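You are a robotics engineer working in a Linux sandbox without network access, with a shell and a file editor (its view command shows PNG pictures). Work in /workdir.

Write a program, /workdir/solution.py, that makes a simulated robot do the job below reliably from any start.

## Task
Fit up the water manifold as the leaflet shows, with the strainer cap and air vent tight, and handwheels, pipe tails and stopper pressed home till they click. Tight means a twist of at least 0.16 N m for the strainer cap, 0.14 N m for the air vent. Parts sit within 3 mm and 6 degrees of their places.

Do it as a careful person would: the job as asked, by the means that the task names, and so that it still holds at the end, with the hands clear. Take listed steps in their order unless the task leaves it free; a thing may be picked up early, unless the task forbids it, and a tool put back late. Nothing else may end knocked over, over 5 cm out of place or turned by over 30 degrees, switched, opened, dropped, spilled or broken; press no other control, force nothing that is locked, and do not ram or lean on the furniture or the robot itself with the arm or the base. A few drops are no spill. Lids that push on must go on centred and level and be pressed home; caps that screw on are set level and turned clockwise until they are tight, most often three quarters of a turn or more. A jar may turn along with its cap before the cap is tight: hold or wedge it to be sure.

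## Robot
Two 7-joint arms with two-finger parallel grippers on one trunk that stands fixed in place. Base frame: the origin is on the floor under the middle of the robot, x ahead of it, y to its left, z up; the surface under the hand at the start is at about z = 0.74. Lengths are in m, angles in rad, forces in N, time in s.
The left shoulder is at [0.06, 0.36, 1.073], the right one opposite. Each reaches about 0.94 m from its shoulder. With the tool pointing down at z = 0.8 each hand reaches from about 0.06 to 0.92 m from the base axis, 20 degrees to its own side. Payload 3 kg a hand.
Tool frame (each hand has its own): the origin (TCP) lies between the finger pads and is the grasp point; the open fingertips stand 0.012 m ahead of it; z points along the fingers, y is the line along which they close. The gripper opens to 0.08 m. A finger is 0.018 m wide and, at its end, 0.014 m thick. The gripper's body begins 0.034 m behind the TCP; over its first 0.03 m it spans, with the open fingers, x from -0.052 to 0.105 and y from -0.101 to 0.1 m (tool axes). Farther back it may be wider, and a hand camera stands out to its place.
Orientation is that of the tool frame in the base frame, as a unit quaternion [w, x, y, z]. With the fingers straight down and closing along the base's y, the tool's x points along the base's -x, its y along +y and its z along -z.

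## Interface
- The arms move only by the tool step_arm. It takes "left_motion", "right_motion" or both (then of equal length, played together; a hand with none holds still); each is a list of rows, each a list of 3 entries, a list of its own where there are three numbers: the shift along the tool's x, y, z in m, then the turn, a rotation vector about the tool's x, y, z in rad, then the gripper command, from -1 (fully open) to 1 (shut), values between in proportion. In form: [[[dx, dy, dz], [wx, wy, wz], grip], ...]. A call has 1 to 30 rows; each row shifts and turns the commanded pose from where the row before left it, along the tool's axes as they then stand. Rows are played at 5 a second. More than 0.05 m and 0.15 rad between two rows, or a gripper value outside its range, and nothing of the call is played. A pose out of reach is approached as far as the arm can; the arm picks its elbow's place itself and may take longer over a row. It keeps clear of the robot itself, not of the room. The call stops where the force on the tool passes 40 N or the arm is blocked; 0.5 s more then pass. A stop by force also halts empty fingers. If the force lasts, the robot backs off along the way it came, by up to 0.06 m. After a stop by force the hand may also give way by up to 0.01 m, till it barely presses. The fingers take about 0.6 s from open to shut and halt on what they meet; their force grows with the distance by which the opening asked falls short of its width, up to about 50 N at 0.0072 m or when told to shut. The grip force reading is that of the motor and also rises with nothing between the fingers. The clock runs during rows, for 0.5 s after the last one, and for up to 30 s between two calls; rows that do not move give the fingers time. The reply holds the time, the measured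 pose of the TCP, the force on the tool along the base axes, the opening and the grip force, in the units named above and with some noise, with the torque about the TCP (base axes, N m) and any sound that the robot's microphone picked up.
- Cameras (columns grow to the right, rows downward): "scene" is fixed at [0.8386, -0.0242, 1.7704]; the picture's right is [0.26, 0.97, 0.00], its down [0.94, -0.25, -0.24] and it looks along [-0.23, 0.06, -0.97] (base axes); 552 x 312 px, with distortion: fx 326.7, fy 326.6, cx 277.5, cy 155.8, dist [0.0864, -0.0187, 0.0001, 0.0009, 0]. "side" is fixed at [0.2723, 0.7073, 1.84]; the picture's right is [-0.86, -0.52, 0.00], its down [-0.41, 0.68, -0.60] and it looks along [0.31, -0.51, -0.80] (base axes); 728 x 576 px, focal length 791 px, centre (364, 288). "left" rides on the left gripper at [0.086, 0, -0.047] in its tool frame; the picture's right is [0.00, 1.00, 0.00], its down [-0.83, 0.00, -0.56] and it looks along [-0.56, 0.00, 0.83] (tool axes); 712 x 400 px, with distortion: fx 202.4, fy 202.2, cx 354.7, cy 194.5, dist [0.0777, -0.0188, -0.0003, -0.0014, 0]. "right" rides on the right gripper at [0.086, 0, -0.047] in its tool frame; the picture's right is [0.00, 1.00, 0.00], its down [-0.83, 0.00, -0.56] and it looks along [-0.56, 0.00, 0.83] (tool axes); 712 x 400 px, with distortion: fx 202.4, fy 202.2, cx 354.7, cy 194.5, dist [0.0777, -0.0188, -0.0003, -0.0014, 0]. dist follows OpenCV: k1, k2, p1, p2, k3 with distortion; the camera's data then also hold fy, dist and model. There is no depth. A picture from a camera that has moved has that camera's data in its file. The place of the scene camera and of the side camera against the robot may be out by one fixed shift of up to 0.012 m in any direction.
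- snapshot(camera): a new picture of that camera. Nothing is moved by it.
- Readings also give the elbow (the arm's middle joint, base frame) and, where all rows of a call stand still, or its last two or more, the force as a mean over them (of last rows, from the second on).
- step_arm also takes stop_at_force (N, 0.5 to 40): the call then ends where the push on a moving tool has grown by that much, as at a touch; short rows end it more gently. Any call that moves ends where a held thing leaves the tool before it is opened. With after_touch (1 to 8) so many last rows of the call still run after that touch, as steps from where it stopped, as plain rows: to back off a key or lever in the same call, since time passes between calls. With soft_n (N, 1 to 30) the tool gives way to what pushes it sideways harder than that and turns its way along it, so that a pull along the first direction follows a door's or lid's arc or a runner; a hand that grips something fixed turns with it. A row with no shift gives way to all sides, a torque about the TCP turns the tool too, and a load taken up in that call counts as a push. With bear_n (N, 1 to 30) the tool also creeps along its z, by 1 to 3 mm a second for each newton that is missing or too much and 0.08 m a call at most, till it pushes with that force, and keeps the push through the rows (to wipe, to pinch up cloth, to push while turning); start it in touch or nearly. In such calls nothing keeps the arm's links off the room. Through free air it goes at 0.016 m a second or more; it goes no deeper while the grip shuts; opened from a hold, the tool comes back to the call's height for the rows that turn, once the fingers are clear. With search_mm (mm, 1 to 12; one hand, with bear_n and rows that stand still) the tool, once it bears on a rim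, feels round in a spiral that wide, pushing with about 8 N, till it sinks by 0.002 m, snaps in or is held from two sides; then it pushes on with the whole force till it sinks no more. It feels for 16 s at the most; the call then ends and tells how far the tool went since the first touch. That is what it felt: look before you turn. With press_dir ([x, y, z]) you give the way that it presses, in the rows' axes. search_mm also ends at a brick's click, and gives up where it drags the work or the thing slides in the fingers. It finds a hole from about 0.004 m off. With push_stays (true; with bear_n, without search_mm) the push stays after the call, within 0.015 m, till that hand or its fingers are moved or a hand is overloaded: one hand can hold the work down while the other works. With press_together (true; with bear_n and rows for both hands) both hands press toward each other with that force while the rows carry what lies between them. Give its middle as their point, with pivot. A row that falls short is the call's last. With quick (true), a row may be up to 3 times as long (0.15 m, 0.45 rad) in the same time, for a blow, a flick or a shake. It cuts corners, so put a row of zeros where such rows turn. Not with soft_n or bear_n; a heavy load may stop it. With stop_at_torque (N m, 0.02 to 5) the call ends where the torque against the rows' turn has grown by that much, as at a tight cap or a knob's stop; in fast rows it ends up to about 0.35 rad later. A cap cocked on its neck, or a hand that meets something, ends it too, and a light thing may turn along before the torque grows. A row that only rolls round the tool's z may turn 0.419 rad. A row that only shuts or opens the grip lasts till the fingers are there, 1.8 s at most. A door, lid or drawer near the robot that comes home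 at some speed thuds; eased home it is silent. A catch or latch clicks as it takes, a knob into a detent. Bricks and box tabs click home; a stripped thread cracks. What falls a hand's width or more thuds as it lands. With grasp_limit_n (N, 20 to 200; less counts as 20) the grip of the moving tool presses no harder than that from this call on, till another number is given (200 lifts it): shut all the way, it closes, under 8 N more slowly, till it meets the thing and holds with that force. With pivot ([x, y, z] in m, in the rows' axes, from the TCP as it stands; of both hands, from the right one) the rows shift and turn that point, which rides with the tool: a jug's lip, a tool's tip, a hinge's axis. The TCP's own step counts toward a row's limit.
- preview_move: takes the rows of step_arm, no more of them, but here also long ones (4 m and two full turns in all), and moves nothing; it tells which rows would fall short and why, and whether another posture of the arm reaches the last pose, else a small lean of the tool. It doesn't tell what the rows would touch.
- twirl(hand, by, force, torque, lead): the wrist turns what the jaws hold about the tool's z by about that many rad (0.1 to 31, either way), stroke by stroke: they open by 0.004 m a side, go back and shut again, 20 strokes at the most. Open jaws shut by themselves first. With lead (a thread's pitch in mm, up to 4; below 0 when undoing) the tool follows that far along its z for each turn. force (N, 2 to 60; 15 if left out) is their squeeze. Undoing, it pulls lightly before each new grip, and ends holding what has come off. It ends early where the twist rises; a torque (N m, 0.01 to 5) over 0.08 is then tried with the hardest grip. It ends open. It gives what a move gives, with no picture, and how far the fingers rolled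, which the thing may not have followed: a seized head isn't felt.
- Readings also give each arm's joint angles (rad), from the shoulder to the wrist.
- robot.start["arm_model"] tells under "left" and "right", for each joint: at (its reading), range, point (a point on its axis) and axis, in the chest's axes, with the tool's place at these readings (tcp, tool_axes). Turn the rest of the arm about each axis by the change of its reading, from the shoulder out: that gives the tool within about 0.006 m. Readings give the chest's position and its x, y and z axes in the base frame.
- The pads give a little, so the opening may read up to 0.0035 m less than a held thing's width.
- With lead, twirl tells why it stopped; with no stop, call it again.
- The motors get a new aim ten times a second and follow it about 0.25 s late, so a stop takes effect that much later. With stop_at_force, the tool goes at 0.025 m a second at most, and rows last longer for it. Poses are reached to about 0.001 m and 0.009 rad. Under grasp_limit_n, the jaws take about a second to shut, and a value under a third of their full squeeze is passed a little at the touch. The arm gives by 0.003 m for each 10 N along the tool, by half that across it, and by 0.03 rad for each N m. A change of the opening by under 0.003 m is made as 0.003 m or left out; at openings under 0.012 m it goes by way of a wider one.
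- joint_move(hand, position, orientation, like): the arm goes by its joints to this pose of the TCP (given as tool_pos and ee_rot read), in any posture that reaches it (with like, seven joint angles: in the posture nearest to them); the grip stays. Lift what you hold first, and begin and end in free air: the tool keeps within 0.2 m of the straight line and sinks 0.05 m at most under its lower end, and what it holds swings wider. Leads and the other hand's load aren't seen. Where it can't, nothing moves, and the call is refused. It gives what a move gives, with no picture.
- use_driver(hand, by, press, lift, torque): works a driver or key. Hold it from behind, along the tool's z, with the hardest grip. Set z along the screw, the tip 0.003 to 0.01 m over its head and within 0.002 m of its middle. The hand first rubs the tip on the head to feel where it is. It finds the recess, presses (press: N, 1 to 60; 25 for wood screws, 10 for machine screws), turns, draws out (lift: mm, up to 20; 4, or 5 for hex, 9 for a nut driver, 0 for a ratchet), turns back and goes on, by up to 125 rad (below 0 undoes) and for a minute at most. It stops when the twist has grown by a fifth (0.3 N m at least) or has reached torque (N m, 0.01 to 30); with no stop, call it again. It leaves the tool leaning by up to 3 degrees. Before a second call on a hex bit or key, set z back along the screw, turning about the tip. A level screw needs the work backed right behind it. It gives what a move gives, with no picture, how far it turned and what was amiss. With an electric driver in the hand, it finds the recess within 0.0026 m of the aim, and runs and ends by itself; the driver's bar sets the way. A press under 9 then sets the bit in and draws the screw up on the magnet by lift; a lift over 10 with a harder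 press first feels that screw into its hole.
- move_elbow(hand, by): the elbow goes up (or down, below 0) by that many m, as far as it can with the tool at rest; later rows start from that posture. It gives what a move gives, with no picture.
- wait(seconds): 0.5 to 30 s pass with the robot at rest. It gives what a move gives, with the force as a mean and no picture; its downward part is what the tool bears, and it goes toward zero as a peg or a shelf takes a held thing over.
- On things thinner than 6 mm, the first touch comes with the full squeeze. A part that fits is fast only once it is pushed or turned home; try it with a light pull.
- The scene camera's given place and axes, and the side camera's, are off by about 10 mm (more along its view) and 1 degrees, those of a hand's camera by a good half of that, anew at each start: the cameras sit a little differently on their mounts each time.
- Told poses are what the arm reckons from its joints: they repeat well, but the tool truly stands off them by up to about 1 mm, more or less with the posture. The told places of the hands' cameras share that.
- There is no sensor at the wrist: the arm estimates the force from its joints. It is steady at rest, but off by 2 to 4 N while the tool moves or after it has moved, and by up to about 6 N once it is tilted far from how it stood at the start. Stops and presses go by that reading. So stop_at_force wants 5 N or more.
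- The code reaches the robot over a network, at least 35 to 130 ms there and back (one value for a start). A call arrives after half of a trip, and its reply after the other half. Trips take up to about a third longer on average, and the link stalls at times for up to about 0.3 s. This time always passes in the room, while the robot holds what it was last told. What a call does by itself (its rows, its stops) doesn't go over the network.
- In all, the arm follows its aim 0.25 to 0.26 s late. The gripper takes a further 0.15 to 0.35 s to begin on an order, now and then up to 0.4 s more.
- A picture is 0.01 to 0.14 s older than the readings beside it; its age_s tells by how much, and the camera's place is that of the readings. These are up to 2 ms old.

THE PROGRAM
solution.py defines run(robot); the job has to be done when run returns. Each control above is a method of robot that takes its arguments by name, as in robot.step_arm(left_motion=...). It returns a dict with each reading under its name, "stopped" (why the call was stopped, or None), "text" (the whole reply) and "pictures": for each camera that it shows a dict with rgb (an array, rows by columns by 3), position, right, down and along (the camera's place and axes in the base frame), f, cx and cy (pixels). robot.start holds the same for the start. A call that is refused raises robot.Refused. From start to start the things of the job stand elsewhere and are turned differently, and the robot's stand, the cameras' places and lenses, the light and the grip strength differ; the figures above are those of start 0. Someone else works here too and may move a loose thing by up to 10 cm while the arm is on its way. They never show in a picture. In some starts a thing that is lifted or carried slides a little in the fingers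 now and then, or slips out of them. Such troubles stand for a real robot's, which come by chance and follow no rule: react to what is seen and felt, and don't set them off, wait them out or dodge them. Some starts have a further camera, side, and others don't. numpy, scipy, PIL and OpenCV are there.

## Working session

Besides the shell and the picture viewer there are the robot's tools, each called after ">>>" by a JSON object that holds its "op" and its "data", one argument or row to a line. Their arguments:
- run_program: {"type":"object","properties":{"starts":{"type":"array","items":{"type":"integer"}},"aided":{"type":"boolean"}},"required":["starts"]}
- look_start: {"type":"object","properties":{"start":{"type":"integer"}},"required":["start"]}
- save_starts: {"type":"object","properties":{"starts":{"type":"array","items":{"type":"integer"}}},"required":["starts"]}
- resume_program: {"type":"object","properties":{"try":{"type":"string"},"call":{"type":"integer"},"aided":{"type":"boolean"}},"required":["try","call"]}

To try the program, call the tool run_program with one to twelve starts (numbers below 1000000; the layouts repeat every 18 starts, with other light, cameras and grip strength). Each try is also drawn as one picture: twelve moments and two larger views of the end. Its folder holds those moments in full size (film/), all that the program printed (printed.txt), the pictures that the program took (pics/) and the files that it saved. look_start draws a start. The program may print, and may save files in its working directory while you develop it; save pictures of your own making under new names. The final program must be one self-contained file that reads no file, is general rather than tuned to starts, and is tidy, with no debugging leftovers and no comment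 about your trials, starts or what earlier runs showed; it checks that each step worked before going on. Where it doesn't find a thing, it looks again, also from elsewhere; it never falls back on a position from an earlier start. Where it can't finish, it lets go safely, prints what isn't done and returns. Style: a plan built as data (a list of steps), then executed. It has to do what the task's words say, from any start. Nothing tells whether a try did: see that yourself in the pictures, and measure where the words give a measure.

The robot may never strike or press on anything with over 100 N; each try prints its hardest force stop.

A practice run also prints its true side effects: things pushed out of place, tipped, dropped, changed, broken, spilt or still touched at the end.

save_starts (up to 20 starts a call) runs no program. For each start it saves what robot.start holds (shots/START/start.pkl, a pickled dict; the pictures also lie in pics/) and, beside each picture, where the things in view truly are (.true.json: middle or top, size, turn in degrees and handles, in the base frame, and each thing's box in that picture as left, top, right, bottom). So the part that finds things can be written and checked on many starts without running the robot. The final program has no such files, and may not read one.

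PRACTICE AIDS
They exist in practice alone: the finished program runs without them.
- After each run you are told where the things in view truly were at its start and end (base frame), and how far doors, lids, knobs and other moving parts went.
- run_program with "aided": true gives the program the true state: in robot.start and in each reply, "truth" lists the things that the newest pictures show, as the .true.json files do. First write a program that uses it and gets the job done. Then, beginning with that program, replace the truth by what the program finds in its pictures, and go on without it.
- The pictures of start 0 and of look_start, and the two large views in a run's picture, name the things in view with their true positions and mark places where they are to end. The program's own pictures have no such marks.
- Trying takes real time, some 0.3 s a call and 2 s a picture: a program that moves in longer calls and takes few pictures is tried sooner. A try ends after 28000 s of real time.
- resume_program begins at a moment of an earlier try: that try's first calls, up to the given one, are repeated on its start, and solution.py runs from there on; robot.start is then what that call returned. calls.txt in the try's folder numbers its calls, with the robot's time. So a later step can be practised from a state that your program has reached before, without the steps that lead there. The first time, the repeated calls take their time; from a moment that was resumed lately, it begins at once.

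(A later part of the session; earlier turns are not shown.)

>>> {"op": "run_program", "data": {
  "starts": [91,92,93,94,95,96,97,98,99,100,101,102]
}}

```text
start 91: the program ran to its end; ended at 874 s after 339 calls; force stops 2, the hardest at 46 N; side effects: none; picture: runs/028_start91/film.png
truly, at the start (base frame, m): water manifold middle [0.659, -0.146, 0.776], turned -9.0 degrees; strainer middle [0.734, 0.236, 0.776], turned -83.0 degrees; strainer cap middle [0.742, 0.166, 0.763], turned -83.0 degrees; air vent middle [0.807, 0.299, 0.754], turned 118.0 degrees; handwheel middle [0.584, -0.021, 0.753], turned 85.0 degrees; pipe tail middle [0.69, -0.498, 0.798], turned -94.0 degrees; handwheel middle [0.686, 0.218, 0.761], turned 26.0 degrees; pipe tail middle [0.62, -0.362, 0.798], turned -94.0 degrees; handwheel middle [0.739, 0.374, 0.753], turned -78.0 degrees; pipe tail middle [0.7, -0.368, 0.798], turned -94.0 degrees; handwheel middle [0.649, 0.147, 0.761], turned 102.0 degrees; blanking stopper middle [0.644, -0.466, 0.759], turned 24.0 degrees; valve parts board middle [0.677, 0.163, 0.744], turned -83.0 degrees; pipe board middle [0.695, -0.428, 0.752], turned -94.0 degrees
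truly, at the end (base frame, m): water manifold middle [0.659, -0.146, 0.776], turned -9.0 degrees; strainer middle [0.546, -0.093, 0.792], turned -85.0 degrees; strainer cap middle [0.546, -0.093, 0.812], turned -85.0 degrees; air vent middle [0.788, -0.13, 0.822], turned 81.0 degrees; handwheel middle [0.597, -0.101, 0.816], turned -14.0 degrees; pipe tail middle [0.587, -0.17, 0.834], turned -95.0 degrees; handwheel middle [0.645, -0.108, 0.816], turned 24.0 degrees; pipe tail middle [0.634, -0.177, 0.834], turned -95.0 degrees; handwheel middle [0.692, -0.115, 0.816], turned -50.0 degrees; pipe tail middle [0.682, -0.184, 0.834], turned -96.0 degrees; handwheel middle [0.74, -0.123, 0.816], turned 90.0 degrees; blanking stopper middle [0.729, -0.192, 0.805], turned -41.0 degrees; pipe board middle [0.695, -0.427, 0.752], turned -94.0 degrees; orange work t-shirt middle [0.662, -0.719, 0.784], its own corners (two of the hem, then the upper outer ends) [[0.67, -0.812, 0.743], [0.644, -0.708, 0.742], [0.791, -0.799, 0.752], [0.603, -0.787, 0.741]], the middle of its top edge [0.694, -0.608, 0.745], 12% lying open
The manifold is fitted up.

start 92: the program ran to its end; ended at 853 s after 327 calls; force stops 1, the hardest at 42 N; side effects: none; picture: runs/028_start92/film.png
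truly, at the start (base frame, m): water manifold middle [0.567, -0.051, 0.776], turned -4.0 degrees; strainer middle [0.651, 0.263, 0.776], turned -18.0 degrees; strainer cap middle [0.709, 0.257, 0.763], turned 160.0 degrees; air vent middle [0.627, 0.134, 0.762], turned 160.0 degrees; handwheel middle [0.481, 0.1, 0.753], turned 86.0 degrees; pipe tail middle [0.664, -0.45, 0.798], turned -81.0 degrees; handwheel middle [0.641, 0.305, 0.761], turned -91.0 degrees; pipe tail middle [0.564, -0.335, 0.798], turned -81.0 degrees; handwheel middle [0.77, 0.295, 0.761], turned 143.0 degrees; pipe tail middle [0.643, -0.322, 0.798], turned -81.0 degrees; handwheel middle [0.695, 0.193, 0.761], turned -118.0 degrees; blanking stopper middle [0.612, -0.41, 0.759], turned 69.0 degrees; pipe board middle [0.653, -0.381, 0.752], turned -81.0 degrees; valve parts board middle [0.65, 0.245, 0.744], turned -91.0 degrees; leaflet middle [0.914, -0.077, 0.873], turned -88.0 degrees
truly, at the end (base frame, m): water manifold middle [0.567, -0.051, 0.776], turned -4.0 degrees; strainer middle [0.449, -0.008, 0.792], turned -19.0 degrees; strainer cap middle [0.45, -0.008, 0.812], turned 157.0 degrees; air vent middle [0.694, -0.025, 0.822], turned 143.0 degrees; handwheel middle [0.502, -0.011, 0.816], turned 104.0 degrees; pipe tail middle [0.497, -0.081, 0.834], turned -81.0 degrees; handwheel middle [0.549, -0.015, 0.816], turned -93.0 degrees; pipe tail middle [0.545, -0.085, 0.834], turned -80.0 degrees; handwheel middle [0.597, -0.018, 0.816], turned 142.0 degrees; pipe tail middle [0.592, -0.088, 0.834], turned -80.0 degrees; handwheel middle [0.645, -0.021, 0.816], turned -119.0 degrees; blanking stopper middle [0.64, -0.091, 0.805], turned -51.0 degrees; orange work t-shirt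 middle [0.612, -0.669, 0.784], its own corners (two of the hem, then the upper outer ends) [[0.62, -0.762, 0.743], [0.594, -0.658, 0.742], [0.741, -0.749, 0.752], [0.553, -0.737, 0.741]], the middle of its top edge [0.644, -0.558, 0.745], 12% lying open; pipe board middle [0.653, -0.381, 0.752], turned -81.0 degrees; valve parts board middle [0.65, 0.245, 0.744], turned -91.0 degrees
The manifold is fitted up.

start 93: the program ran to its end; ended at 1314 s after 482 calls; force stops 2, the hardest at 42 N; side effects: none; picture: runs/028_start93/film.png
truly, at the start (base frame, m): water manifold middle [0.601, -0.013, 0.776], turned 161.0 degrees; strainer middle [0.693, 0.343, 0.776], turned -69.0 degrees; strainer cap middle [0.7, 0.281, 0.763], turned -14.0 degrees; air vent middle [0.753, 0.319, 0.762], turned 8.0 degrees; handwheel middle [0.597, 0.397, 0.761], turned -61.0 degrees; pipe tail middle [0.619, -0.407, 0.798], turned -102.0 degrees; handwheel middle [0.652, 0.36, 0.761], turned -89.0 degrees; pipe tail middle [0.568, -0.263, 0.798], turned -102.0 degrees; handwheel middle [0.867, 0.314, 0.753], turned -62.0 degrees; pipe tail middle [0.646, -0.28, 0.798], turned -102.0 degrees; handwheel middle [0.597, 0.285, 0.761], turned -34.0 degrees; blanking stopper middle [0.632, -0.319, 0.759], turned -17.0 degrees; valve parts board middle [0.663, 0.3, 0.744], turned -89.0 degrees; pipe board middle [0.634, -0.339, 0.752], turned -102.0 degrees
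truly, at the end (base frame, m): water manifold middle [0.6, -0.013, 0.776], turned 161.0 degrees; strainer middle [0.702, -0.085, 0.792], turned -71.0 degrees; strainer cap middle [0.702, -0.085, 0.812], turned -13.0 degrees; air vent middle [0.47, -0.005, 0.822], turned -75.0 degrees; handwheel middle [0.653, -0.068, 0.816], turned -98.0 degrees; pipe tail middle [0.676, -0.002, 0.834], turned -105.0 degrees; handwheel middle [0.608, -0.053, 0.816], turned -90.0 degrees; pipe tail middle [0.63, 0.013, 0.834], turned -105.0 degrees; handwheel middle [0.562, -0.037, 0.816], turned -101.0 degrees; pipe tail middle [0.585, 0.029, 0.834], turned -105.0 degrees; handwheel middle [0.517, -0.021, 0.816], turned -46.0 degrees; blanking stopper middle [0.54, 0.045, 0.805], turned -4.0 degrees; orange work t-shirt middle [0.612, -0.618, 0.784], its own corners (two of the hem, then the upper outer ends) [[0.62, -0.712, 0.743], [0.594, -0.608, 0.742], [0.741, -0.699, 0.752], [0.553, -0.687, 0.741]], the middle of its top edge [0.644, -0.508, 0.745], 12% lying open; pipe board middle [0.634, -0.339, 0.752], turned -102.0 degrees; valve parts board middle [0.663, 0.3, 0.744], turned -89.0 degrees
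Setback: the air vent is no longer between the fingers; trying again.
Setback: the blue handwheel is no longer between the fingers; trying again.
The manifold is fitted up.

start 94: the program ran to its end; ended at 1225 s after 468 calls; force stops 2, the hardest at 43 N; side effects: none; picture: runs/028_start94/film.png
truly, at the start (base frame, m): water manifold middle [0.594, -0.152, 0.776], turned -168.0 degrees; strainer middle [0.681, 0.092, 0.776], turned -57.0 degrees; strainer cap middle [0.591, 0.213, 0.763], turned 112.0 degrees; air vent middle [0.598, 0.299, 0.754], turned -103.0 degrees; handwheel middle [0.417, 0.03, 0.753], turned 117.0 degrees; pipe tail middle [0.636, -0.548, 0.798], turned -96.0 degrees; handwheel middle [0.646, 0.21, 0.761], turned -86.0 degrees; pipe tail middle [0.57, -0.41, 0.798], turned -96.0 degrees; handwheel middle [0.627, 0.033, 0.761], turned 45.0 degrees; pipe tail middle [0.649, -0.419, 0.798], turned -96.0 degrees; handwheel middle [0.6, 0.108, 0.761], turned 118.0 degrees; blanking stopper middle [0.612, -0.498, 0.759], turned -18.0 degrees; valve parts board middle [0.659, 0.15, 0.744], turned -86.0 degrees; pipe board middle [0.643, -0.478, 0.752], turned -96.0 degrees; leaflet middle [0.921, -0.186, 0.873], turned -90.0 degrees
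truly, at the end (base frame, m): water manifold middle [0.594, -0.152, 0.776], turned -169.0 degrees; strainer middle [0.719, -0.163, 0.792], turned -60.0 degrees; strainer cap middle [0.719, -0.163, 0.812], turned 112.0 degrees; air vent middle [0.479, -0.211, 0.822], turned 134.0 degrees; handwheel middle [0.668, -0.173, 0.816], turned 85.0 degrees; pipe tail middle [0.654, -0.105, 0.834], turned -103.0 degrees; handwheel middle [0.621, -0.183, 0.816], turned 11.0 degrees; pipe tail middle [0.607, -0.114, 0.834], turned -98.0 degrees; handwheel middle [0.574, -0.192, 0.816], turned 43.0 degrees; pipe tail middle [0.56, -0.123, 0.834], turned -102.0 degrees; handwheel middle [0.527, -0.202, 0.816], turned 117.0 degrees; blanking stopper middle [0.513, -0.133, 0.805], turned -125.0 degrees; pipe board middle [0.643, -0.478, 0.752], turned -96.0 degrees; orange work t-shirt middle [0.612, -0.768, 0.784], its own corners (two of the hem, then the upper outer ends) [[0.62, -0.862, 0.743], [0.594, -0.758, 0.742], [0.741, -0.849, 0.752], [0.553, -0.837, 0.741]], the middle of its top edge [0.644, -0.658, 0.745], 12% lying open
Setback: the fingers shut at 0 mm on the air vent; trying again.
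Setback: the air vent is no longer between the fingers; trying again.
Setback: the stopper is no longer between the fingers; trying again.
The manifold is fitted up.

start 95: the program ran to its end; ended at 854 s after 312 calls; force stops 2, the hardest at 44 N; side effects: none; picture: runs/028_start95/film.png
truly, at the start (base frame, m): water manifold middle [0.597, -0.178, 0.776], turned 166.0 degrees; strainer middle [0.683, 0.14, 0.776], turned -53.0 degrees; strainer cap middle [0.601, 0.087, 0.763], turned -169.0 degrees; air vent middle [0.802, 0.139, 0.756], turned -18.0 degrees; handwheel middle [0.565, 0.27, 0.753], turned 75.0 degrees; pipe tail middle [0.622, -0.546, 0.798], turned -94.0 degrees; handwheel middle [0.591, 0.166, 0.761], turned -93.0 degrees; pipe tail middle [0.552, -0.41, 0.798], turned -94.0 degrees; handwheel middle [0.466, -0.011, 0.753], turned 40.0 degrees; pipe tail middle [0.632, -0.416, 0.798], turned -94.0 degrees; handwheel middle [0.664, 0.084, 0.761], turned -140.0 degrees; blanking stopper middle [0.673, -0.459, 0.759], turned 132.0 degrees; valve parts board middle [0.659, 0.099, 0.744], turned -89.0 degrees; pipe board middle [0.627, -0.476, 0.752], turned -94.0 degrees
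truly, at the end (base frame, m): water manifold middle [0.597, -0.178, 0.776], turned 166.0 degrees; strainer middle [0.705, -0.242, 0.792], turned -4.0 degrees; strainer cap middle [0.705, -0.242, 0.812], turned -170.0 degrees; air vent middle [0.468, -0.181, 0.822], turned 161.0 degrees; handwheel middle [0.655, -0.229, 0.816], turned 173.0 degrees; pipe tail middle [0.672, -0.161, 0.834], turned -99.0 degrees; handwheel middle [0.608, -0.217, 0.816], turned -95.0 degrees; pipe tail middle [0.626, -0.149, 0.834], turned -96.0 degrees; handwheel middle [0.562, -0.205, 0.816], turned 8.0 degrees; pipe tail middle [0.579, -0.137, 0.834], turned -97.0 degrees; handwheel middle [0.515, -0.193, 0.816], turned -142.0 degrees; blanking stopper middle [0.533, -0.125, 0.805], turned -67.0 degrees; pipe board middle [0.627, -0.476, 0.752], turned -94.0 degrees; orange work t-shirt middle [0.612, -0.769, 0.784], its own corners (two of the hem, then the upper outer ends) [[0.62, -0.862, 0.743], [0.594, -0.758, 0.742], [0.741, -0.849, 0.752], [0.553, -0.837, 0.741]], the middle of its top edge [0.644, -0.658, 0.745], 12% lying open
The manifold is fitted up.

start 96: the program ran to its end; ended at 1137 s after 439 calls; force stops 2, the hardest at 43 N; side effects: none; picture: runs/028_start96/film.png
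truly, at the start (base frame, m): water manifold middle [0.623, -0.066, 0.776], turned -90.0 degrees; strainer middle [0.664, 0.319, 0.776], turned -31.0 degrees; strainer cap middle [0.763, 0.245, 0.763], turned -144.0 degrees; air vent middle [0.824, 0.19, 0.762], turned 98.0 degrees; handwheel middle [0.822, 0.439, 0.753], turned -42.0 degrees; pipe tail middle [0.681, -0.479, 0.798], turned -82.0 degrees; handwheel middle [0.753, 0.319, 0.761], turned -125.0 degrees; pipe tail middle [0.582, -0.363, 0.798], turned -82.0 degrees; handwheel middle [0.567, 0.235, 0.753], turned 2.0 degrees; pipe tail middle [0.662, -0.351, 0.798], turned -82.0 degrees; handwheel middle [0.656, 0.274, 0.761], turned -103.0 degrees; blanking stopper middle [0.722, -0.411, 0.759], turned -169.0 degrees; valve parts board middle [0.714, 0.265, 0.744], turned -93.0 degrees; pipe board middle [0.67, -0.41, 0.752], turned -82.0 degrees
truly, at the end (base frame, m): water manifold middle [0.623, -0.066, 0.776], turned -90.0 degrees; strainer cap middle [0.659, 0.053, 0.812], turned -144.0 degrees; air vent middle [0.657, -0.192, 0.822], turned -107.0 degrees; handwheel middle [0.658, 0.001, 0.816], turned -7.0 degrees; pipe tail middle [0.588, 0.002, 0.834], turned -82.0 degrees; handwheel middle [0.658, -0.047, 0.816], turned -177.0 degrees; pipe tail middle [0.588, -0.046, 0.834], turned -41.0 degrees; handwheel middle [0.658, -0.095, 0.816], turned 51.0 degrees; pipe tail middle [0.588, -0.094, 0.834], turned -121.0 degrees; handwheel middle [0.657, -0.143, 0.816], turned -78.0 degrees; blanking stopper middle [0.587, -0.142, 0.805], turned -83.0 degrees; orange work t-shirt middle [0.662, -0.669, 0.784], its own corners (two of the hem, then the upper outer ends) [[0.67, -0.762, 0.743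], [0.644, -0.658, 0.742], [0.791, -0.749, 0.752], [0.603, -0.737, 0.741]], the middle of its top edge [0.694, -0.558, 0.745], 12% lying open; pipe board middle [0.671, -0.41, 0.752], turned -82.0 degrees
Setback: the fingers shut at 0 mm on the air vent; trying again.
Setback: the black handwheel is no longer between the fingers; trying again.
The manifold is fitted up.

start 97: the program ran to its end; ended at 1097 s after 395 calls; force stops 2, the hardest at 43 N; side effects: none; picture: runs/028_start97/film.png
truly, at the start (base frame, m): water manifold middle [0.691, -0.09, 0.776], turned -22.0 degrees; strainer middle [0.773, 0.275, 0.776], turned -157.0 degrees; strainer cap middle [0.785, 0.204, 0.763], turned 97.0 degrees; air vent middle [0.846, 0.25, 0.762], turned 130.0 degrees; handwheel middle [0.663, 0.089, 0.761], turned -9.0 degrees; pipe tail middle [0.738, -0.473, 0.798], turned -91.0 degrees; handwheel middle [0.69, 0.272, 0.761], turned -87.0 degrees; pipe tail middle [0.66, -0.342, 0.798], turned -91.0 degrees; handwheel middle [0.624, 0.236, 0.761], turned 55.0 degrees; pipe tail middle [0.74, -0.343, 0.798], turned -91.0 degrees; handwheel middle [0.695, 0.203, 0.761], turned -81.0 degrees; blanking stopper middle [0.715, -0.389, 0.758], turned 72.0 degrees; pipe board middle [0.739, -0.403, 0.752], turned -91.0 degrees; valve parts board middle [0.739, 0.216, 0.744], turned -81.0 degrees
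truly, at the end (base frame, m): water manifold middle [0.671, -0.099, 0.776], turned -19.0 degrees; strainer middle [0.57, -0.027, 0.792], turned -155.0 degrees; strainer cap middle [0.57, -0.026, 0.812], turned 100.0 degrees; air vent middle [0.801, -0.108, 0.822], turned 82.0 degrees; handwheel middle [0.619, -0.044, 0.816], turned -11.0 degrees; pipe tail middle [0.596, -0.11, 0.834], turned -92.0 degrees; handwheel middle [0.664, -0.06, 0.816], turned -89.0 degrees; pipe tail middle [0.641, -0.126, 0.834], turned -92.0 degrees; handwheel middle [0.709, -0.076, 0.816], turned 133.0 degrees; pipe tail middle [0.686, -0.142, 0.834], turned -92.0 degrees; handwheel middle [0.755, -0.092, 0.816], turned -32.0 degrees; blanking stopper middle [0.731, -0.158, 0.805], turned -60.0 degrees; orange work t-shirt middle [0.712, -0.669, 0.784], its own corners (two of the hem, then the upper outer ends) [[0.72, -0.762, 0.743], [0.694, -0.658, 0.742], [0.841, -0.749, 0.752], [0.653, -0.737, 0.741]], the middle of its top edge [0.744, -0.558, 0.745], 12% lying open; pipe board middle [0.739, -0.403, 0.752], turned -91.0 degrees
Setback: the strainer cap did not come tight: the force on the tool changed by as much as was asked; the commanded pose is now the measured one; trying again.
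The manifold is fitted up.

start 98: the program ran to its end; ended at 897 s after 336 calls; force stops 2, the hardest at 42 N; side effects: none; picture: runs/028_start98/film.png
truly, at the start (base frame, m): water manifold middle [0.639, -0.152, 0.776], turned -83.0 degrees; strainer middle [0.707, 0.205, 0.776], turned 14.0 degrees; strainer cap middle [0.586, 0.208, 0.763], turned 87.0 degrees; air vent middle [0.606, 0.29, 0.756], turned 127.0 degrees; handwheel middle [0.755, 0.21, 0.761], turned 76.0 degrees; pipe tail middle [0.619, -0.585, 0.798], turned -99.0 degrees; handwheel middle [0.664, 0.192, 0.761], turned -4.0 degrees; pipe tail middle [0.56, -0.444, 0.798], turned -99.0 degrees; handwheel middle [0.74, 0.104, 0.761], turned 67.0 degrees; pipe tail middle [0.639, -0.456, 0.798], turned -99.0 degrees; handwheel middle [0.613, 0.112, 0.761], turned -113.0 degrees; blanking stopper middle [0.669, -0.486, 0.758], turned 179.0 degrees; valve parts board middle [0.655, 0.15, 0.744], turned -90.0 degrees; pipe board middle [0.63, -0.516, 0.752], turned -99.0 degrees
truly, at the end (base frame, m): water manifold middle [0.638, -0.151, 0.776], turned -83.0 degrees; strainer middle [0.659, -0.028, 0.792], turned 13.0 degrees; strainer cap middle [0.658, -0.028, 0.812], turned 85.0 degrees; air vent middle [0.688, -0.271, 0.822], turned 88.0 degrees; handwheel middle [0.665, -0.079, 0.816], turned 26.0 degrees; pipe tail middle [0.595, -0.088, 0.834], turned -92.0 degrees; handwheel middle [0.67, -0.127, 0.816], turned 14.0 degrees; pipe tail middle [0.601, -0.135, 0.834], turned -99.0 degrees; handwheel middle [0.676, -0.175, 0.816], turned 95.0 degrees; pipe tail middle [0.607, -0.183, 0.834], turned -110.0 degrees; handwheel middle [0.682,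 -0.222, 0.816], turned -155.0 degrees; blanking stopper middle [0.612, -0.231, 0.805], turned -68.0 degrees; pipe board middle [0.63, -0.516, 0.752], turned -99.0 degrees; orange work t-shirt middle [0.612, -0.769, 0.784], its own corners (two of the hem, then the upper outer ends) [[0.62, -0.862, 0.743], [0.594, -0.758, 0.742], [0.741, -0.849, 0.752], [0.553, -0.837, 0.741]], the middle of its top edge [0.644, -0.658, 0.745], 12% lying open
The manifold is fitted up.

start 99: the program ran to its end; ended at 928 s after 338 calls; force stops 0; side effects: none; picture: runs/028_start99/film.png
truly, at the start (base frame, m): water manifold middle [0.593, -0.026, 0.776], turned -16.0 degrees; strainer middle [0.689, 0.348, 0.776], turned -96.0 degrees; strainer cap middle [0.642, 0.266, 0.763], turned 69.0 degrees; air vent middle [0.524, 0.367, 0.762], turned 180.0 degrees; handwheel middle [0.766, 0.177, 0.753], turned 41.0 degrees; pipe tail middle [0.615, -0.394, 0.798], turned -86.0 degrees; handwheel middle [0.642, 0.356, 0.761], turned 132.0 degrees; pipe tail middle [0.527, -0.269, 0.798], turned -86.0 degrees; handwheel middle [0.592, 0.488, 0.753], turned 51.0 degrees; pipe tail middle [0.607, -0.264, 0.798], turned -86.0 degrees; handwheel middle [0.587, 0.304, 0.761], turned 64.0 degrees; blanking stopper middle [0.613, -0.306, 0.759], turned -45.0 degrees; valve parts board middle [0.617, 0.291, 0.744], turned -96.0 degrees; pipe board middle [0.611, -0.324, 0.752], turned -86.0 degrees; leaflet middle [0.907, 0.022, 0.873], turned -91.0 degrees
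truly, at the end (base frame, m): water manifold middle [0.592, -0.026, 0.776], turned -17.0 degrees; strainer middle [0.488, 0.042, 0.792], turned -99.0 degrees; strainer cap middle [0.488, 0.042, 0.812], turned 70.0 degrees; air vent middle [0.722, -0.029, 0.822], turned 91.0 degrees; handwheel middle [0.537, 0.027, 0.816], turned 39.0 degrees; pipe tail middle [0.517, -0.04, 0.834], turned -87.0 degrees; handwheel middle [0.583, 0.013, 0.816], turned 130.0 degrees; pipe tail middle [0.563, -0.054, 0.834], turned -71.0 degrees; handwheel middle [0.629, -0.001, 0.816], turned 19.0 degrees; pipe tail middle [0.609, -0.068, 0.834], turned -87.0 degrees; handwheel middle [0.675, -0.015, 0.816], turned 53.0 degrees; blanking stopper middle [0.655, -0.082, 0.805], turned -71.0 degrees; orange work t-shirt middle [0.612, -0.619, 0.784], its own corners (two of the hem, then the upper outer ends) [[0.62, -0.712, 0.743], [0.594, -0.608, 0.742], [0.741, -0.699, 0.752], [0.553, -0.687, 0.741]], the middle of its top edge [0.644, -0.508, 0.745], 12% lying open; pipe board middle [0.61, -0.324, 0.752], turned -86.0 degrees; valve parts board middle [0.617, 0.291, 0.744], turned -96.0 degrees
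The manifold is fitted up.

start 100: the program ran to its end; ended at 898 s after 333 calls; force stops 1, the hardest at 42 N; side effects: none; picture: runs/028_start100/film.png
truly, at the start (base frame, m): water manifold middle [0.683, -0.064, 0.776], turned -89.0 degrees; strainer middle [0.769, 0.301, 0.776], turned 36.0 degrees; strainer cap middle [0.77, 0.211, 0.763], turned -114.0 degrees; air vent middle [0.749, 0.137, 0.762], turned 31.0 degrees; handwheel middle [0.604, 0.161, 0.761], turned -147.0 degrees; pipe tail middle [0.702, -0.442, 0.798], turned -87.0 degrees; handwheel middle [0.696, 0.258, 0.761], turned 1.0 degrees; pipe tail middle [0.614, -0.317, 0.798], turned -87.0 degrees; handwheel middle [0.719, 0.427, 0.753], turned 36.0 degrees; pipe tail middle [0.694, -0.312, 0.798], turned -87.0 degrees; handwheel middle [0.639, 0.27, 0.761], turned -14.0 degrees; blanking stopper middle [0.745, -0.435, 0.759], turned 71.0 degrees; valve parts board middle [0.705, 0.25, 0.744], turned -90.0 degrees; pipe board middle [0.698, -0.372, 0.752], turned -87.0 degrees
truly, at the end (base frame, m): water manifold middle [0.681, -0.063, 0.776], turned -89.0 degrees; strainer cap middle [0.713, 0.058, 0.812], turned -116.0 degrees; air vent middle [0.719, -0.187, 0.822], turned 112.0 degrees; handwheel middle [0.714, 0.006, 0.816], turned -60.0 degrees; pipe tail middle [0.644, 0.004, 0.834], turned -87.0 degrees; handwheel middle [0.715, -0.042, 0.816], turned -50.0 degrees; pipe tail middle [0.645, -0.044, 0.834], turned -121.0 degrees; handwheel middle [0.717, -0.09, 0.816], turned 65.0 degrees; pipe tail middle [0.647, -0.092, 0.834], turned -128.0 degrees; handwheel middle [0.718, -0.138, 0.816], turned 34.0 degrees; blanking stopper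 middle [0.648, -0.14, 0.805], turned -128.0 degrees; orange work t-shirt middle [0.662, -0.669, 0.784], its own corners (two of the hem, then the upper outer ends) [[0.67, -0.762, 0.743], [0.644, -0.658, 0.742], [0.791, -0.749, 0.752], [0.603, -0.737, 0.741]], the middle of its top edge [0.694, -0.558, 0.745], 12% lying open; pipe board middle [0.698, -0.372, 0.752], turned -87.0 degrees
The manifold is fitted up.

start 101: the program ran to its end; ended at 1048 s after 392 calls; force stops 3, the hardest at 43 N; side effects: none; picture: runs/028_start101/film.png
truly, at the start (base frame, m): water manifold middle [0.711, -0.053, 0.776], turned -91.0 degrees; strainer middle [0.77, 0.315, 0.776], turned -90.0 degrees; strainer cap middle [0.77, 0.245, 0.763], turned -90.0 degrees; air vent middle [0.869, 0.144, 0.754], turned 121.0 degrees; handwheel middle [0.61, 0.193, 0.761], turned -99.0 degrees; pipe tail middle [0.68, -0.484, 0.798], turned -96.0 degrees; handwheel middle [0.695, 0.31, 0.761], turned -90.0 degrees; pipe tail middle [0.614, -0.346, 0.798], turned -96.0 degrees; handwheel middle [0.668, 0.396, 0.753], turned -58.0 degrees; pipe tail middle [0.694, -0.355, 0.798], turned -96.0 degrees; handwheel middle [0.711, 0.233, 0.761], turned -167.0 degrees; blanking stopper middle [0.655, -0.413, 0.759], turned -85.0 degrees; valve parts board middle [0.705, 0.25, 0.744], turned -90.0 degrees; pipe board middle [0.687, -0.414, 0.752], turned -96.0 degrees
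truly, at the end (base frame, m): water manifold middle [0.711, -0.053, 0.776], turned -91.0 degrees; strainer middle [0.747, 0.066, 0.792], turned -93.0 degrees; strainer cap middle [0.747, 0.066, 0.812], turned -90.0 degrees; air vent middle [0.744, -0.179, 0.822], turned 11.0 degrees; handwheel middle [0.747, 0.014, 0.816], turned -82.0 degrees; pipe tail middle [0.677, 0.015, 0.834], turned -101.0 degrees; handwheel middle [0.746, -0.034, 0.816], turned -51.0 degrees; pipe tail middle [0.676, -0.033, 0.834], turned -87.0 degrees; handwheel middle [0.746, -0.082, 0.816], turned -29.0 degrees; pipe tail middle [0.676, -0.081, 0.834], turned -77.0 degrees; handwheel middle [0.745, -0.13, 0.816], turned -129.0 degrees; blanking stopper middle [0.675, -0.129, 0.805], turned -100.0 degrees; orange work t-shirt middle [0.662, -0.669, 0.784], its own corners (two of the hem, then the upper outer ends) [[0.67, -0.762, 0.743], [0.644, -0.658, 0.742], [0.791, -0.749, 0.752], [0.603, -0.737, 0.741]], the middle of its top edge [0.694, -0.558, 0.745], 12% lying open; pipe board middle [0.687, -0.414, 0.752], turned -96.0 degrees
The manifold is fitted up.

start 102: the program ran to its end; ended at 1182 s after 435 calls; force stops 2, the hardest at 46 N; side effects: none; picture: runs/028_start102/film.png
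truly, at the start (base frame, m): water manifold middle [0.684, -0.095, 0.776], turned 179.0 degrees; strainer middle [0.757, 0.248, 0.776], turned -88.0 degrees; strainer cap middle [0.723, 0.16, 0.763], turned -82.0 degrees; air vent middle [0.723, 0.1, 0.762], turned 85.0 degrees; handwheel middle [0.832, 0.009, 0.753], turned 67.0 degrees; pipe tail middle [0.705, -0.49, 0.798], turned -90.0 degrees; handwheel middle [0.682, 0.241, 0.761], turned -88.0 degrees; pipe tail middle [0.625, -0.36, 0.798], turned -90.0 degrees; handwheel middle [0.608, 0.265, 0.761], turned 142.0 degrees; pipe tail middle [0.705, -0.36, 0.798], turned -90.0 degrees; handwheel middle [0.655, 0.144, 0.761], turned -34.0 degrees; blanking stopper middle [0.649, -0.479, 0.758], turned 0.0 degrees; valve parts board middle [0.694, 0.181, 0.744], turned -88.0 degrees; pipe board middle [0.705, -0.42, 0.752], turned -90.0 degrees
truly, at the end (base frame, m): water manifold middle [0.686, -0.096, 0.776], turned 174.0 degrees; strainer middle [0.801, -0.143, 0.792], turned -98.0 degrees; strainer cap middle [0.801, -0.144, 0.812], turned -80.0 degrees; air vent middle [0.558, -0.117, 0.822], turned 68.0 degrees; handwheel middle [0.749, -0.138, 0.816], turned -86.0 degrees; pipe tail middle [0.757, -0.068, 0.834], turned -90.0 degrees; handwheel middle [0.702, -0.133, 0.816], turned -20.0 degrees; pipe tail middle [0.709, -0.063, 0.834], turned -91.0 degrees; handwheel middle [0.654, -0.127, 0.816], turned -120.0 degrees; pipe tail middle [0.662, -0.058, 0.834], turned -91.0 degrees; handwheel middle [0.606, -0.122, 0.816], turned -35.0 degrees; blanking stopper middle [0.614, -0.052, 0.805], turned -78.0 degrees; orange work t-shirt middle [0.662, -0.718, 0.784], its own corners (two of the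 hem, then the upper outer ends) [[0.67, -0.812, 0.743], [0.644, -0.708, 0.742], [0.791, -0.799, 0.752], [0.603, -0.787, 0.741]], the middle of its top edge [0.694, -0.608, 0.745], 12% lying open; pipe board middle [0.705, -0.42, 0.752], turned -90.0 degrees
Setback: the air vent is no longer between the fingers; trying again.
The manifold is fitted up.
```

```bash
cd /workdir && cat dev/lg.sh; for s in 94 96; do echo == $s; grep -n -B7 -A4 "shut at 0" runs/028_start$s/log.txt | cut -c1-230; done; echo == 97; grep -n -B12 -A12 "did not come tight" runs/028_start97/log.txt | cut -c1-260
```

```text
# usage: lg.sh run start [from-pattern] [lines]
f=$(ls -d /workdir/runs/$(printf %03d $1)_start$2)/log.txt
sed -n "/${3:-.}/,\$p" $f | grep -v "{} .*\['stops so far[^']*'\]$" | sed "s/'stops so far[^']*',\? \?//" | uniq | sed -e 's/step_arm //; s/stop_at_force/saf/; s/ \+/ /g; s/stopped in row/row/; s/ (left hand)//; s/ (right hand)//; s/measure_manifold/mm/; s/ off \[.*//; s/ z\[0. 0. 1.\]//; s/| vs truth/T/' | cut -c1-${W:-170} | head -${4:-60}
== 94
28-[68|239]    . twirl right {'by': 31, 'force': 20, 'torque': 0.32, 'lead': 1.5} [ 718.8 -163.4  816.7] F [1.9, -1.3, 0.7] o 0.0578 ['fingers rolled: 1.501', 'strokes: 3', 'stopped: the twist at the wrist rose to the torque asked
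29-[72|243]   measure_manifold -> w19  0.80 [ 593.77 -151.69] yaw -168.50 off [-0.61  0.46  0.09]
30-[72|243]  see_in_seat -> w19 rise -0.8 
31-[72|243] fit ==================== air vent
32-[77|252]  confirm -> w21 True [590.28 271.78 753.97] z[ 0.24  0.97 -0.01] 
33-[77|252]  take right air vent [594.1 287.3 756.6] yaw 76 tilt 19.4 cost 4.0 w 28/44
34-[80|260]     . step_arm right {'stop_at_force': 9} [595.4 287.1 756.6] F [0.4, -1.7, 0.5] o 0.0439 []
35:Setback: the fingers shut at 0 mm on the air vent; trying again.
36-[83|264] survey 
37-[119|334] survey -> manifold [ 593.9  -151.75  740.  ] z[0. 0. 1.] air vent [670.0, 316.0, 754.0]; stopper [611.0, -498.0, 759.0]; blue handwheel [417.0, 30.0, 754.0]; green handwheel [645.0, 209.0, 762.0]; yellow handwheel [62
38-[119|334] fit ==================== air vent
39-[126|369]  confirm -> w37 True [662.26 288.96 754.38] z[ 0.27  0.96 -0.02] 
== 96
28-[74|253]    . twirl left {'by': 31, 'force': 20, 'torque': 0.32, 'lead': 1.5} [658.8  53.4 814.8] F [0.8, -0.1, -0.9] o 0.0554 ['fingers rolled: 0.017', 'strokes: 2', 'stopped: the twist at the wrist rose to the torque asked fo
29-[78|257]   measure_manifold -> w21  0.76 [623.83 -66.07] yaw -90.23 off [0.21 0.89 0.57]
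30-[78|257]  see_in_seat -> w21 rise -1.3 
31-[78|257] fit ==================== air vent
32-[83|265]  confirm -> w23 True [823.93 219.51 763.18] z[-0.07 -1.   -0.03] 
33-[83|265]  take left air vent [822.7 202.6 762.7] yaw -94 tilt 1.5 cost 1.6 w 28/44
34-[86|273]     . step_arm left {'stop_at_force': 9} [822.5 201.6 762.3] F [1.1, 0.2, 0.9] o 0.0441 []
35:Setback: the fingers shut at 0 mm on the air vent; trying again.
36-[89|277] survey 
37-[123|344] survey -> manifold [624.77 -66.3  740.  ] z[0. 0. 1.] air vent [794.0, 249.0, 763.0]; stopper [724.0, -411.0, 760.0]; blue handwheel [823.0, 441.0, 754.0]; green handwheel [754.0, 320.0, 762.0]; yellow handwheel [568.
38-[123|344] fit ==================== air vent
39-[130|381]  confirm -> w39 True [774.34 269.94 762.48] z[ 0.68 -0.73 -0.01] 
== 97
19-[57|138] fit ==================== strainer cap
20-[60|144]  confirm -> w17 True [785.54 202.4  747.81] z[0. 0. 1.] 
21-[60|144]  take left strainer cap [785.5 202.4 767.8] yaw -0 tilt 0.0 cost 1.0 w 38/54
22-[63|150]     . step_arm left {'stop_at_force': 9} [785.4 203.8 767.5] F [0.7, 0.7, 2.4] o 0.054 []
23-[67|157]  check_hold -> w18 ok hold [ 0.24  0.   20.46] z[-0. -0. -1.] 
24-[67|157]  measure_manifold -> w18  0.62 [691.31 -92.46] yaw -21.93 off [-0.04 -1.4   0.68]
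25-[68|160]    . step_arm left {'stop_at_force': 6} [593.7 -14.1 830.7] F [1.4, -0.3, 1.1] o 0.0378 []
26-[69|161]    . step_arm left {'stop_at_force': 6} [593.7 -12.8 826. ] F [0.9, -1.5, -0.8] o 0.0378 []
27-[70|163]    . step_arm left {'stop_at_force': 6} [592.9 -13.6 821.2] F [0.7, 0.8, -0.1] o 0.0374 ['stopped in row 3 (left hand) FORCE']
28-[70|163]  depth -> 2.6 lateral [-0.28  0.21] [592.9 -15.  821.9] yaw -2 tilt 0.5
29-[70|163]  depth -> 2.6 lateral [-0.28  0.21] [592.9 -15.  821.9] yaw -2 tilt 0.5
30-[71|230]    . twirl left {'by': 31, 'force': 20, 'torque': 0.32, 'lead': 1.5} [590.9 -12.6 797.4] F [1.0, -1.2, 1.1] o 0.0799 ['stopped FORCE', 'fingers rolled: 13.788', 'strokes: 5']
31:Setback: the strainer cap did not come tight: the force on the tool changed by as much as was asked; the commanded pose is now the measured one; trying again.
32-[73|232] survey 
33-[136|392] survey -> manifold [677.52 -95.51 740.  ] z[0. 0. 1.] strainer cap None; air vent [845.0, 247.0, 762.0]; stopper [715.0, -389.0, 758.0]; blue handwheel [663.0, 87.0, 762.0]; green handwheel [691.0, 271.0, 762.0]; yellow handwheel [625.0, 234.0, 76
34-[136|392] fit ==================== air vent
35-[143|431]  confirm -> w44 True [828.79 270.08 762.2 ] z[ 0.57 -0.82 -0.01] 
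36-[143|431]  take left air vent [838.3 256.3 763.4] yaw -56 tilt 9.2 cost 1.3 w 28/44
37-[146|439]     . step_arm left {'stop_at_force': 9} [838.  257.4 762.9] F [-0.3, -0.7, 3.7] o 0.0439 []
38-[148|441]  hand_over left
39-[148|441]   handing -> [530.  -10.6 892.6] yaw -90 tilt 54.8 take [ 0.  0. 47.] yaw -90 tilt 0.0
40-[153|455]     . step_arm right {'stop_at_force': 10} [531.3 -33.6 915.4] F [1.2, -1.0, 1.7] o 0.0439 []
41-[158|466]  put_down right for right
42-[160|472]   check_hold -> w45 SLID hold [ 0.  0. 50.] z[ 0.  0. -1.] 
43-[162|475]   check_hold -> w46 ok hold [ 0.  0. 50.] z[ 0.  0. -1.] 
```

```bash
cd /workdir && for s in 93 94 96 102; do echo == $s; grep -n -B5 "no longer between" runs/028_start$s/log.txt | cut -c1-210; done
```

```text
== 93
32-[78|240]  take left air vent [762.8 317.3 762.1] yaw -172 tilt 0.4 cost 0.7 w 28/44
33-[81|247]     . step_arm left {'stop_at_force': 9} [764.6 316.5 761. ] F [-0.9, -1.0, 0.1] o 0.0441 []
34-[83|250]  hand_over left
35-[83|250]   handing -> [530.  -11.5 891.9] yaw -90 tilt 45.2 take [ 0.   0.  42.5] yaw 0 tilt 0.0
36-[84|254]     . step_arm left {} [725.  260.4 891.4] F [-0.9, -0.2, 1.2] o 0.0 ['heard: thud', 'stopped in row 6 (left hand): the held thing left the tool; the commanded pose is now the measured one']
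37:Setback: the air vent is no longer between the fingers; trying again.
--
73-[172|550] fit ==================== blue handwheel
74-[177|566]  confirm -> w43 True [596.51 396.35 747.91] z[0. 0. 1.] 
75-[177|566]  take left blue handwheel [596.5 396.4 770.9] yaw -160 tilt 10.0 cost 1.4 w 32/48
76-[180|573]     . step_arm left {'stop_at_force': 9} [597.7 396.5 770.5] F [-0.1, 0.2, 1.0] o 0.0479 []
77-[183|579]    . step_arm left {} [631.7 112.6 880.3] F [-0.9, 0.6, 0.3] o 0.0 ['heard: thud, thud', 'stopped in row 11 (left hand): the held thing left the tool; the commanded pose is now the measured one']
78:Setback: the blue handwheel is no longer between the fingers; trying again.
== 94
40-[126|369]  take left air vent [667.9 309.2 754.2] yaw 74 tilt 0.9 cost 1.1 w 28/44
41-[129|376]     . step_arm left {'stop_at_force': 9} [667.9 310.  754.1] F [1.1, -2.4, -0.4] o 0.044 []
42-[131|379]  hand_over left
43-[131|379]   handing -> [530.  -14.3 895.1] yaw -90 tilt 45.0 take [ 0.  0. 47.] yaw -0 tilt 0.0
44-[132|383]     . step_arm left {} [667.4 309.9 894.4] F [0.4, -3.2, -0.6] o 0.0 ['stopped in row 5 (left hand): the held thing left the tool; the commanded pose is now the measured one']
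45:Setback: the air vent is no longer between the fingers; trying again.
--
189-[357|965] fit ==================== stopper
190-[362|977]  confirm -> w80 True [ 620.96 -515.42  759.51] z[-0.6   0.8  -0.02] 
191-[362|977]  take right stopper [ 599.  -486.4  765.8] yaw 127 tilt 5.0 cost 3.7 w 22/32
192-[365|988]     . step_arm right {'stop_at_force': 9} [ 599.6 -487.3  765.1] F [0.3, -0.8, -1.0] o 0.0315 []
193-[367|990]    . step_arm right {} [ 599.4 -487.3  795. ] F [0.7, 1.1, -1.7] o 0.0 ['stopped in row 3 (right hand): the held thing left the tool; the commanded pose is now the measured one']
194:Setback: the stopper is no longer between the fingers; trying again.
== 96
120-[253|738] fit ==================== black handwheel
121-[256|745]  confirm -> w56 True [656.14 274.63 748.02] z[0. 0. 1.] 
122-[256|745]  take left black handwheel [656.1 274.6 771. ] yaw -120 tilt 10.0 cost 1.3 w 32/48
123-[259|754]     . step_arm left {'stop_at_force': 9} [656.3 273.3 770.2] F [0.7, -0.2, -0.5] o 0.0476 []
124-[262|759]    . step_arm left {} [656.3 274.3 867. ] F [0.8, 0.0, -1.0] o 0.0 ['stopped in row 3 (left hand): the held thing left the tool; the commanded pose is now the measured one']
125:Setback: the black handwheel is no longer between the fingers; trying again.
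== 102
56-[135|424]  put_down -> [527.5  57.  848.5] yaw 80 tilt 0.1
57-[138|427]  confirm -> w28 True [527.52  59.37 739.8 ] z[0. 0. 1.] 
58-[138|427]  take right air vent [527.5  59.4 778.8] yaw 80 tilt 0.0 cost 1.3 w 28/44
59-[141|433]     . step_arm right {'stop_at_force': 9} [528.4  58.7 778.6] F [1.4, -0.6, 2.5] o 0.0439 []
60-[143|436]    . step_arm right {} [528.3  59.2 808.6] F [-0.5, -1.5, 0.7] o 0.0 ['stopped in row 3 (right hand): the held thing left the tool; the commanded pose is now the measured one']
61:Setback: the air vent is no longer between the fingers; trying again.
```

```bash
cd /workdir && W=250 bash dev/lg.sh 28 97 "= strainer cap" 200 | grep -A22 "regrip" | head -30; echo; grep -h "twirl" runs/028_start*/log.txt | sed -e "s/{'by.*lead': 1.5}//; s/stopped: the twist at the wrist rose to the torque asked.*/TORQUE/; s/  */ /g" | cut -c1-150; grep -A25 -i twirl runs/028_start97/calls.txt | head -8 | cut -c1-300
```

```text
[185|614] regrip 
[188|619] mm -> w50 0.72 [670.57 -99.04] yaw -19.46
[188|619] see_in_seat -> w50 rise 0.6 
[188|619] take right strainer cap [569.1 -26.1 816.6] yaw 80 tilt 0.0 cost 1.3 w 38/48
[191|626] . right {'saf': 9} [569.8 -26.2 816.3] F [1.8, -0.6, 2.0] o 0.0479 []
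[193|656] . twirl right {'by': 31, 'force': 20, 'torque': 0.32, 'lead': 1.5} [569.5 -26.2 816.1] F [1.8, 0.5, 0.4] o 0.0576 ['fingers rolled: 5.55', 'strokes: 4', 'stopped: the twist at the wrist rose to the torque asked for']
[197|660] mm -> w51 0.68 [671.1 -99.32] yaw -19.55
[197|660] see_in_seat -> w51 rise -1.0 
[197|660] fit ==================== blue handwheel
[200|668] confirm -> w52 True [662.42 89.49 747.99] 
[200|668] take right blue handwheel [662.4 89.5 771. ] yaw -10 tilt 0.0 cost 0.7 w 32/48
[203|678] . right {'saf': 9} [663.1 89.2 770.6] F [0.9, 1.4, 2.1] o 0.0479 []
[207|684] check_hold -> w53 ok hold [ 0.43 -0. 23.51] z[ 0. 0. -1.] 
[207|684] mm -> w53 0.61 [671.13 -98.91] yaw -19.59
[208|688] . right {'saf': 6} [620.2 -43.3 842.6] F [1.5, 0.4, 1.8] o 0.031 []
[209|689] . right {'saf': 6} [620. -43.2 838.1] F [0.6, -0.1, 3.0] o 0.031 []
[210|690] . right {'saf': 6} [619.6 -43.8 834.7] F [0.6, 0.3, 2.1] o 0.031 ['row 4 FORCE']
[210|690] depth -> 1.3 lateral [-0. 0.06] [619.2 -43.3 834.7] yaw -12 tilt 0.5
[211|693] . right {'bear_n': 8, 'search_mm': 3} [618.9 -43.6 826. ] F [1.8, -0.1, 1.7] o 0.031 ['the right tool went since the first touch: [-0.0009, -0.0002, -0.0084]', 'row 2: it sank and bears again, or is held from two sides; the commanded pose i
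[211|693] depth -> 10.0 lateral [-0.53 0.1 ] [618.5 -43.1 826. ] yaw -12 tilt 0.5
[212|696] . right {'saf': 25} [618.1 -43.7 824.8] F [-1.2, -0.3, 0.9] o 0.031 ['heard: snap', 'row 7 FORCE']
[216|699] mm -> w54 0.70 [670.9 -98.89] yaw -19.60
[216|699] see_in_seat -> w54 rise -0.2 

[71|250] . twirl left [712.5 57.3 816.1] F [-0.4, -0.5, 1.7] o 0.0573 ['fingers rolled: 18.5', 'strokes: 9', 'TORQUE
[131|445] . twirl right [ 718.9 -186.9 832.9] F [-0.3, 1.8, -0.9] o 0.0422 ['fingers rolled: 18.692', 'strokes: 8', 'TORQUE
[69|243] . twirl left [746.5 65.3 818. ] F [-0.5, 0.2, 0.3] o 0.0579 ['fingers rolled: 18.884', 'strokes: 9', 'TORQUE
[133|444] . twirl right [ 744.6 -178.2 833.4] F [-0.8, 2.0, 0.4] o 0.0434 ['fingers rolled: 19.024', 'strokes: 7']
[134|467] . twirl right [ 745.2 -178.2 833.3] F [-1.4, 2.6, 0.7] o 0.0422 ['fingers rolled: 0.279', 'strokes: 2', 'TORQUE
[101|303] . twirl right [ 804.1 -142.6 825.9] F [4.0, -3.0, 4.9] o 0.0798 ['fingers rolled: 12.217', 'strokes: 5']
[102|353] . twirl right [ 801.5 -143.4 823.9] F [0.4, -0.6, 2.6] o 0.0564 ['fingers rolled: 6.528', 'strokes: 5', 'TORQUE
[194|609] . twirl right [ 557.4 -116.5 831.9] F [0.1, -1.6, 2.9] o 0.0435 ['fingers rolled: 17.104', 'strokes: 6']
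[195|636] . twirl right [ 557.1 -116.6 831.6] F [1.7, -0.7, 1.4] o 0.0426 ['fingers rolled: 1.71', 'strokes: 3', 'TORQUE
[69|236] . twirl left [545.4 -93.4 815.8] F [0.7, -0.8, -0.1] o 0.0571 ['fingers rolled: 18.954', 'strokes: 9', 'TORQUE
[112|381] . twirl right [ 788.6 -131. 834.4] F [0.0, -2.6, 0.8] o 0.0432 ['fingers rolled: 18.85', 'strokes: 7']
[113|403] . twirl right [ 788.3 -131.4 834.5] F [-1.6, -1.5, 1.0] o 0.0422 ['fingers rolled: 0.035', 'strokes: 2', 'TORQUE
[71|236] . twirl left [449.7 -8.3 815.4] F [1.1, -0.1, 2.1] o 0.058 ['fingers rolled: 18.745', 'strokes: 8', 'TORQUE
[114|380] . twirl right [694.4 -24.4 832.7] F [-0.1, 0.7, 0.5] o 0.0425 ['fingers rolled: 18.151', 'strokes: 7']
[115|404] . twirl right [694.2 -25.2 832.9] F [-0.2, 0.6, -0.4] o 0.0428 ['fingers rolled: 0.646', 'strokes: 2', 'TORQUE
[69|228] . twirl left [702.2 -85.6 817. ] F [-1.5, -0.5, 0.3] o 0.058 ['fingers rolled: 18.85', 'strokes: 8', 'TORQUE
[167|501] . twirl right [470.6 -5.7 833.4] F [2.6, 0.8, 0.8] o 0.0422 ['fingers rolled: 17.453', 'strokes: 7']
[168|547] . twirl right [470.1 -5.9 833.3] F [0.9, 1.0, 0.6] o 0.0424 ['fingers rolled: 3.211', 'strokes: 5', 'TORQUE
[67|212] . twirl right [ 719. -163.5 817.2] F [0.9, 1.1, 0.2] o 0.0578 ['fingers rolled: 17.104', 'strokes: 6']
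[68|239] . twirl right [ 718.8 -163.4 816.7] F [1.9, -1.3, 0.7] o 0.0578 ['fingers rolled: 1.501', 'strokes: 3', 'TORQUE
[212|643] . twirl left [ 478.5 -211.3 832.1] F [1.7, -1.5, 0.0] o 0.0435 ['fingers rolled: 18.675', 'strokes: 8', 'TORQUE
[71|229] . twirl right [ 705.6 -241.6 815.7] F [-1.0, -0.8, -2.2] o 0.055 ['fingers rolled: 17.977', 'strokes: 7']
[72|255] . twirl right [ 705.1 -242.4 815.2] F [0.6, 1.8, -2.3] o 0.055 ['fingers rolled: 0.82', 'strokes: 2', 'TORQUE
[121|429] . twirl left [ 468.3 -180.5 832.4] F [-0.7, 2.1, 2.2] o 0.0435 ['fingers rolled: 18.867', 'strokes: 8', 'TORQUE
[73|230] . twirl left [658.7 53.5 815.1] F [-0.2, -0.2, -0.4] o 0.0551 ['fingers rolled: 18.675', 'strokes: 7']
[74|253] . twirl left [658.8 53.4 814.8] F [0.8, -0.1, -0.9] o 0.0554 ['fingers rolled: 0.017', 'strokes: 2', 'TORQUE
[164|533] . twirl right [ 657.7 -192.3 833.3] F [0.4, -0.6, 0.0] o 0.0423 ['fingers rolled: 18.361', 'strokes: 9', 'TORQUE
[71|230] . twirl left [590.9 -12.6 797.4] F [1.0, -1.2, 1.1] o 0.0799 ['stopped FORCE', 'fingers rolled: 13.788', 'strokes: 5']
[180|576] . twirl right [ 801.1 -108.6 834.7] F [1.1, -0.2, 1.3] o 0.0425 ['fingers rolled: 16.93', 'strokes: 6']
[181|610] . twirl right [ 801.3 -109. 833.8] F [0.6, -0.2, 0.7] o 0.0421 ['fingers rolled: 1.937', 'strokes: 4', 'TORQUE
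[193|656] . twirl right [569.5 -26.2 816.1] F [1.8, 0.5, 0.4] o 0.0576 ['fingers rolled: 5.55', 'strokes: 4', 'TORQUE
[71|234] . twirl right [658.4 -27. 816.2] F [-0.7, 0.7, -0.9] o 0.0578 ['fingers rolled: 17.279', 'strokes: 7']
[72|260] . twirl right [658.9 -26.7 816.1] F [-0.8, 0.9, -2.7] o 0.0583 ['fingers rolled: 1.518', 'strokes: 3', 'TORQUE
[134|463] . twirl right [ 687.6 -270.5 833.6] F [-0.7, 1.2, -2.2] o 0.0422 ['fingers rolled: 18.884', 'strokes: 8', 'TORQUE
[69|241] . twirl left [487.9 41.8 816.1] F [-1.0, -0.2, -0.6] o 0.0551 ['fingers rolled: 18.5', 'strokes: 9', 'TORQUE
[130|443] . twirl right [721.3 -29.4 832.5] F [-1.3, -0.3, 0.6] o 0.0422 ['fingers rolled: 18.85', 'strokes: 7']
[131|464] . twirl right [721.4 -29.1 832.6] F [-2.0, -0.8, 0.7] o 0.0422 ['fingers rolled: 0.017', 'strokes: 2', 'TORQUE
71 230.3 s twirl
72 231.2 s step_arm
73 232.4 s step_arm
74 233.3 s step_arm
75 240.1 s step_arm
76 242.9 s step_arm
77 243.1 s snapshot
78 245.2 s step_arm
```

```bash
cd /workdir && grep -c "twirl" runs/02[045678]_start*/log.txt | awk -F: '{s+=$2} END {print s, NR}'; grep -B1 "twirl.* o 0.0[67]" runs/0[12]*_start*/log.txt | sed -e "s/{'by.*lead': 1.5}//; s/stopped: the twist at the wrist rose to the torque asked.*/TORQUE/; s/  */ /g; s#runs/##; s#/log.txt##" | grep -v "^--" | cut -c1-170; grep -h "twirl" runs/02[045678]_start*/log.txt | grep -o " o 0.0[0-9][0-9]" | sort | uniq -c
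```

```text
131 47
019_start54-[83|190] depth -> 5.3 lateral [ 0.14 -0.58] [ 746.8 -134.9 820.4] yaw -2 tilt 0.6
019_start54:[84|259] . twirl right [ 734.7 -132.8 823.4] F [0.8, 0.1, 3.2] o 0.0799 ['fingers rolled: 11.17', 'strokes: 6']
019_start62-[66|144] depth -> 2.8 lateral [-0.44 -0.2 ] [657.7 -27.1 821.6] yaw -2 tilt 0.5
019_start62:[67|204] . twirl left [656.6 -30.4 817.7] F [0.6, 0.1, 0.3] o 0.0796 ['fingers rolled: 13.614', 'strokes: 5']
028_start102-[100|227] depth -> 2.5 lateral [-0.77 -1.46] [ 801.4 -134.4 821.4] yaw 68 tilt 0.4
028_start102:[101|303] . twirl right [ 804.1 -142.6 825.9] F [4.0, -3.0, 4.9] o 0.0798 ['fingers rolled: 12.217', 'strokes: 5']
028_start97-[70|163] depth -> 2.6 lateral [-0.28 0.21] [592.9 -15. 821.9] yaw -2 tilt 0.5
028_start97:[71|230] . twirl left [590.9 -12.6 797.4] F [1.0, -1.2, 1.1] o 0.0799 ['stopped FORCE', 'fingers rolled: 13.788', 'strokes: 5']
      1  o 0.041
     44  o 0.042
     15  o 0.043
      3  o 0.054
     15  o 0.055
      7  o 0.056
     28  o 0.057
     16  o 0.058
      2  o 0.079
```

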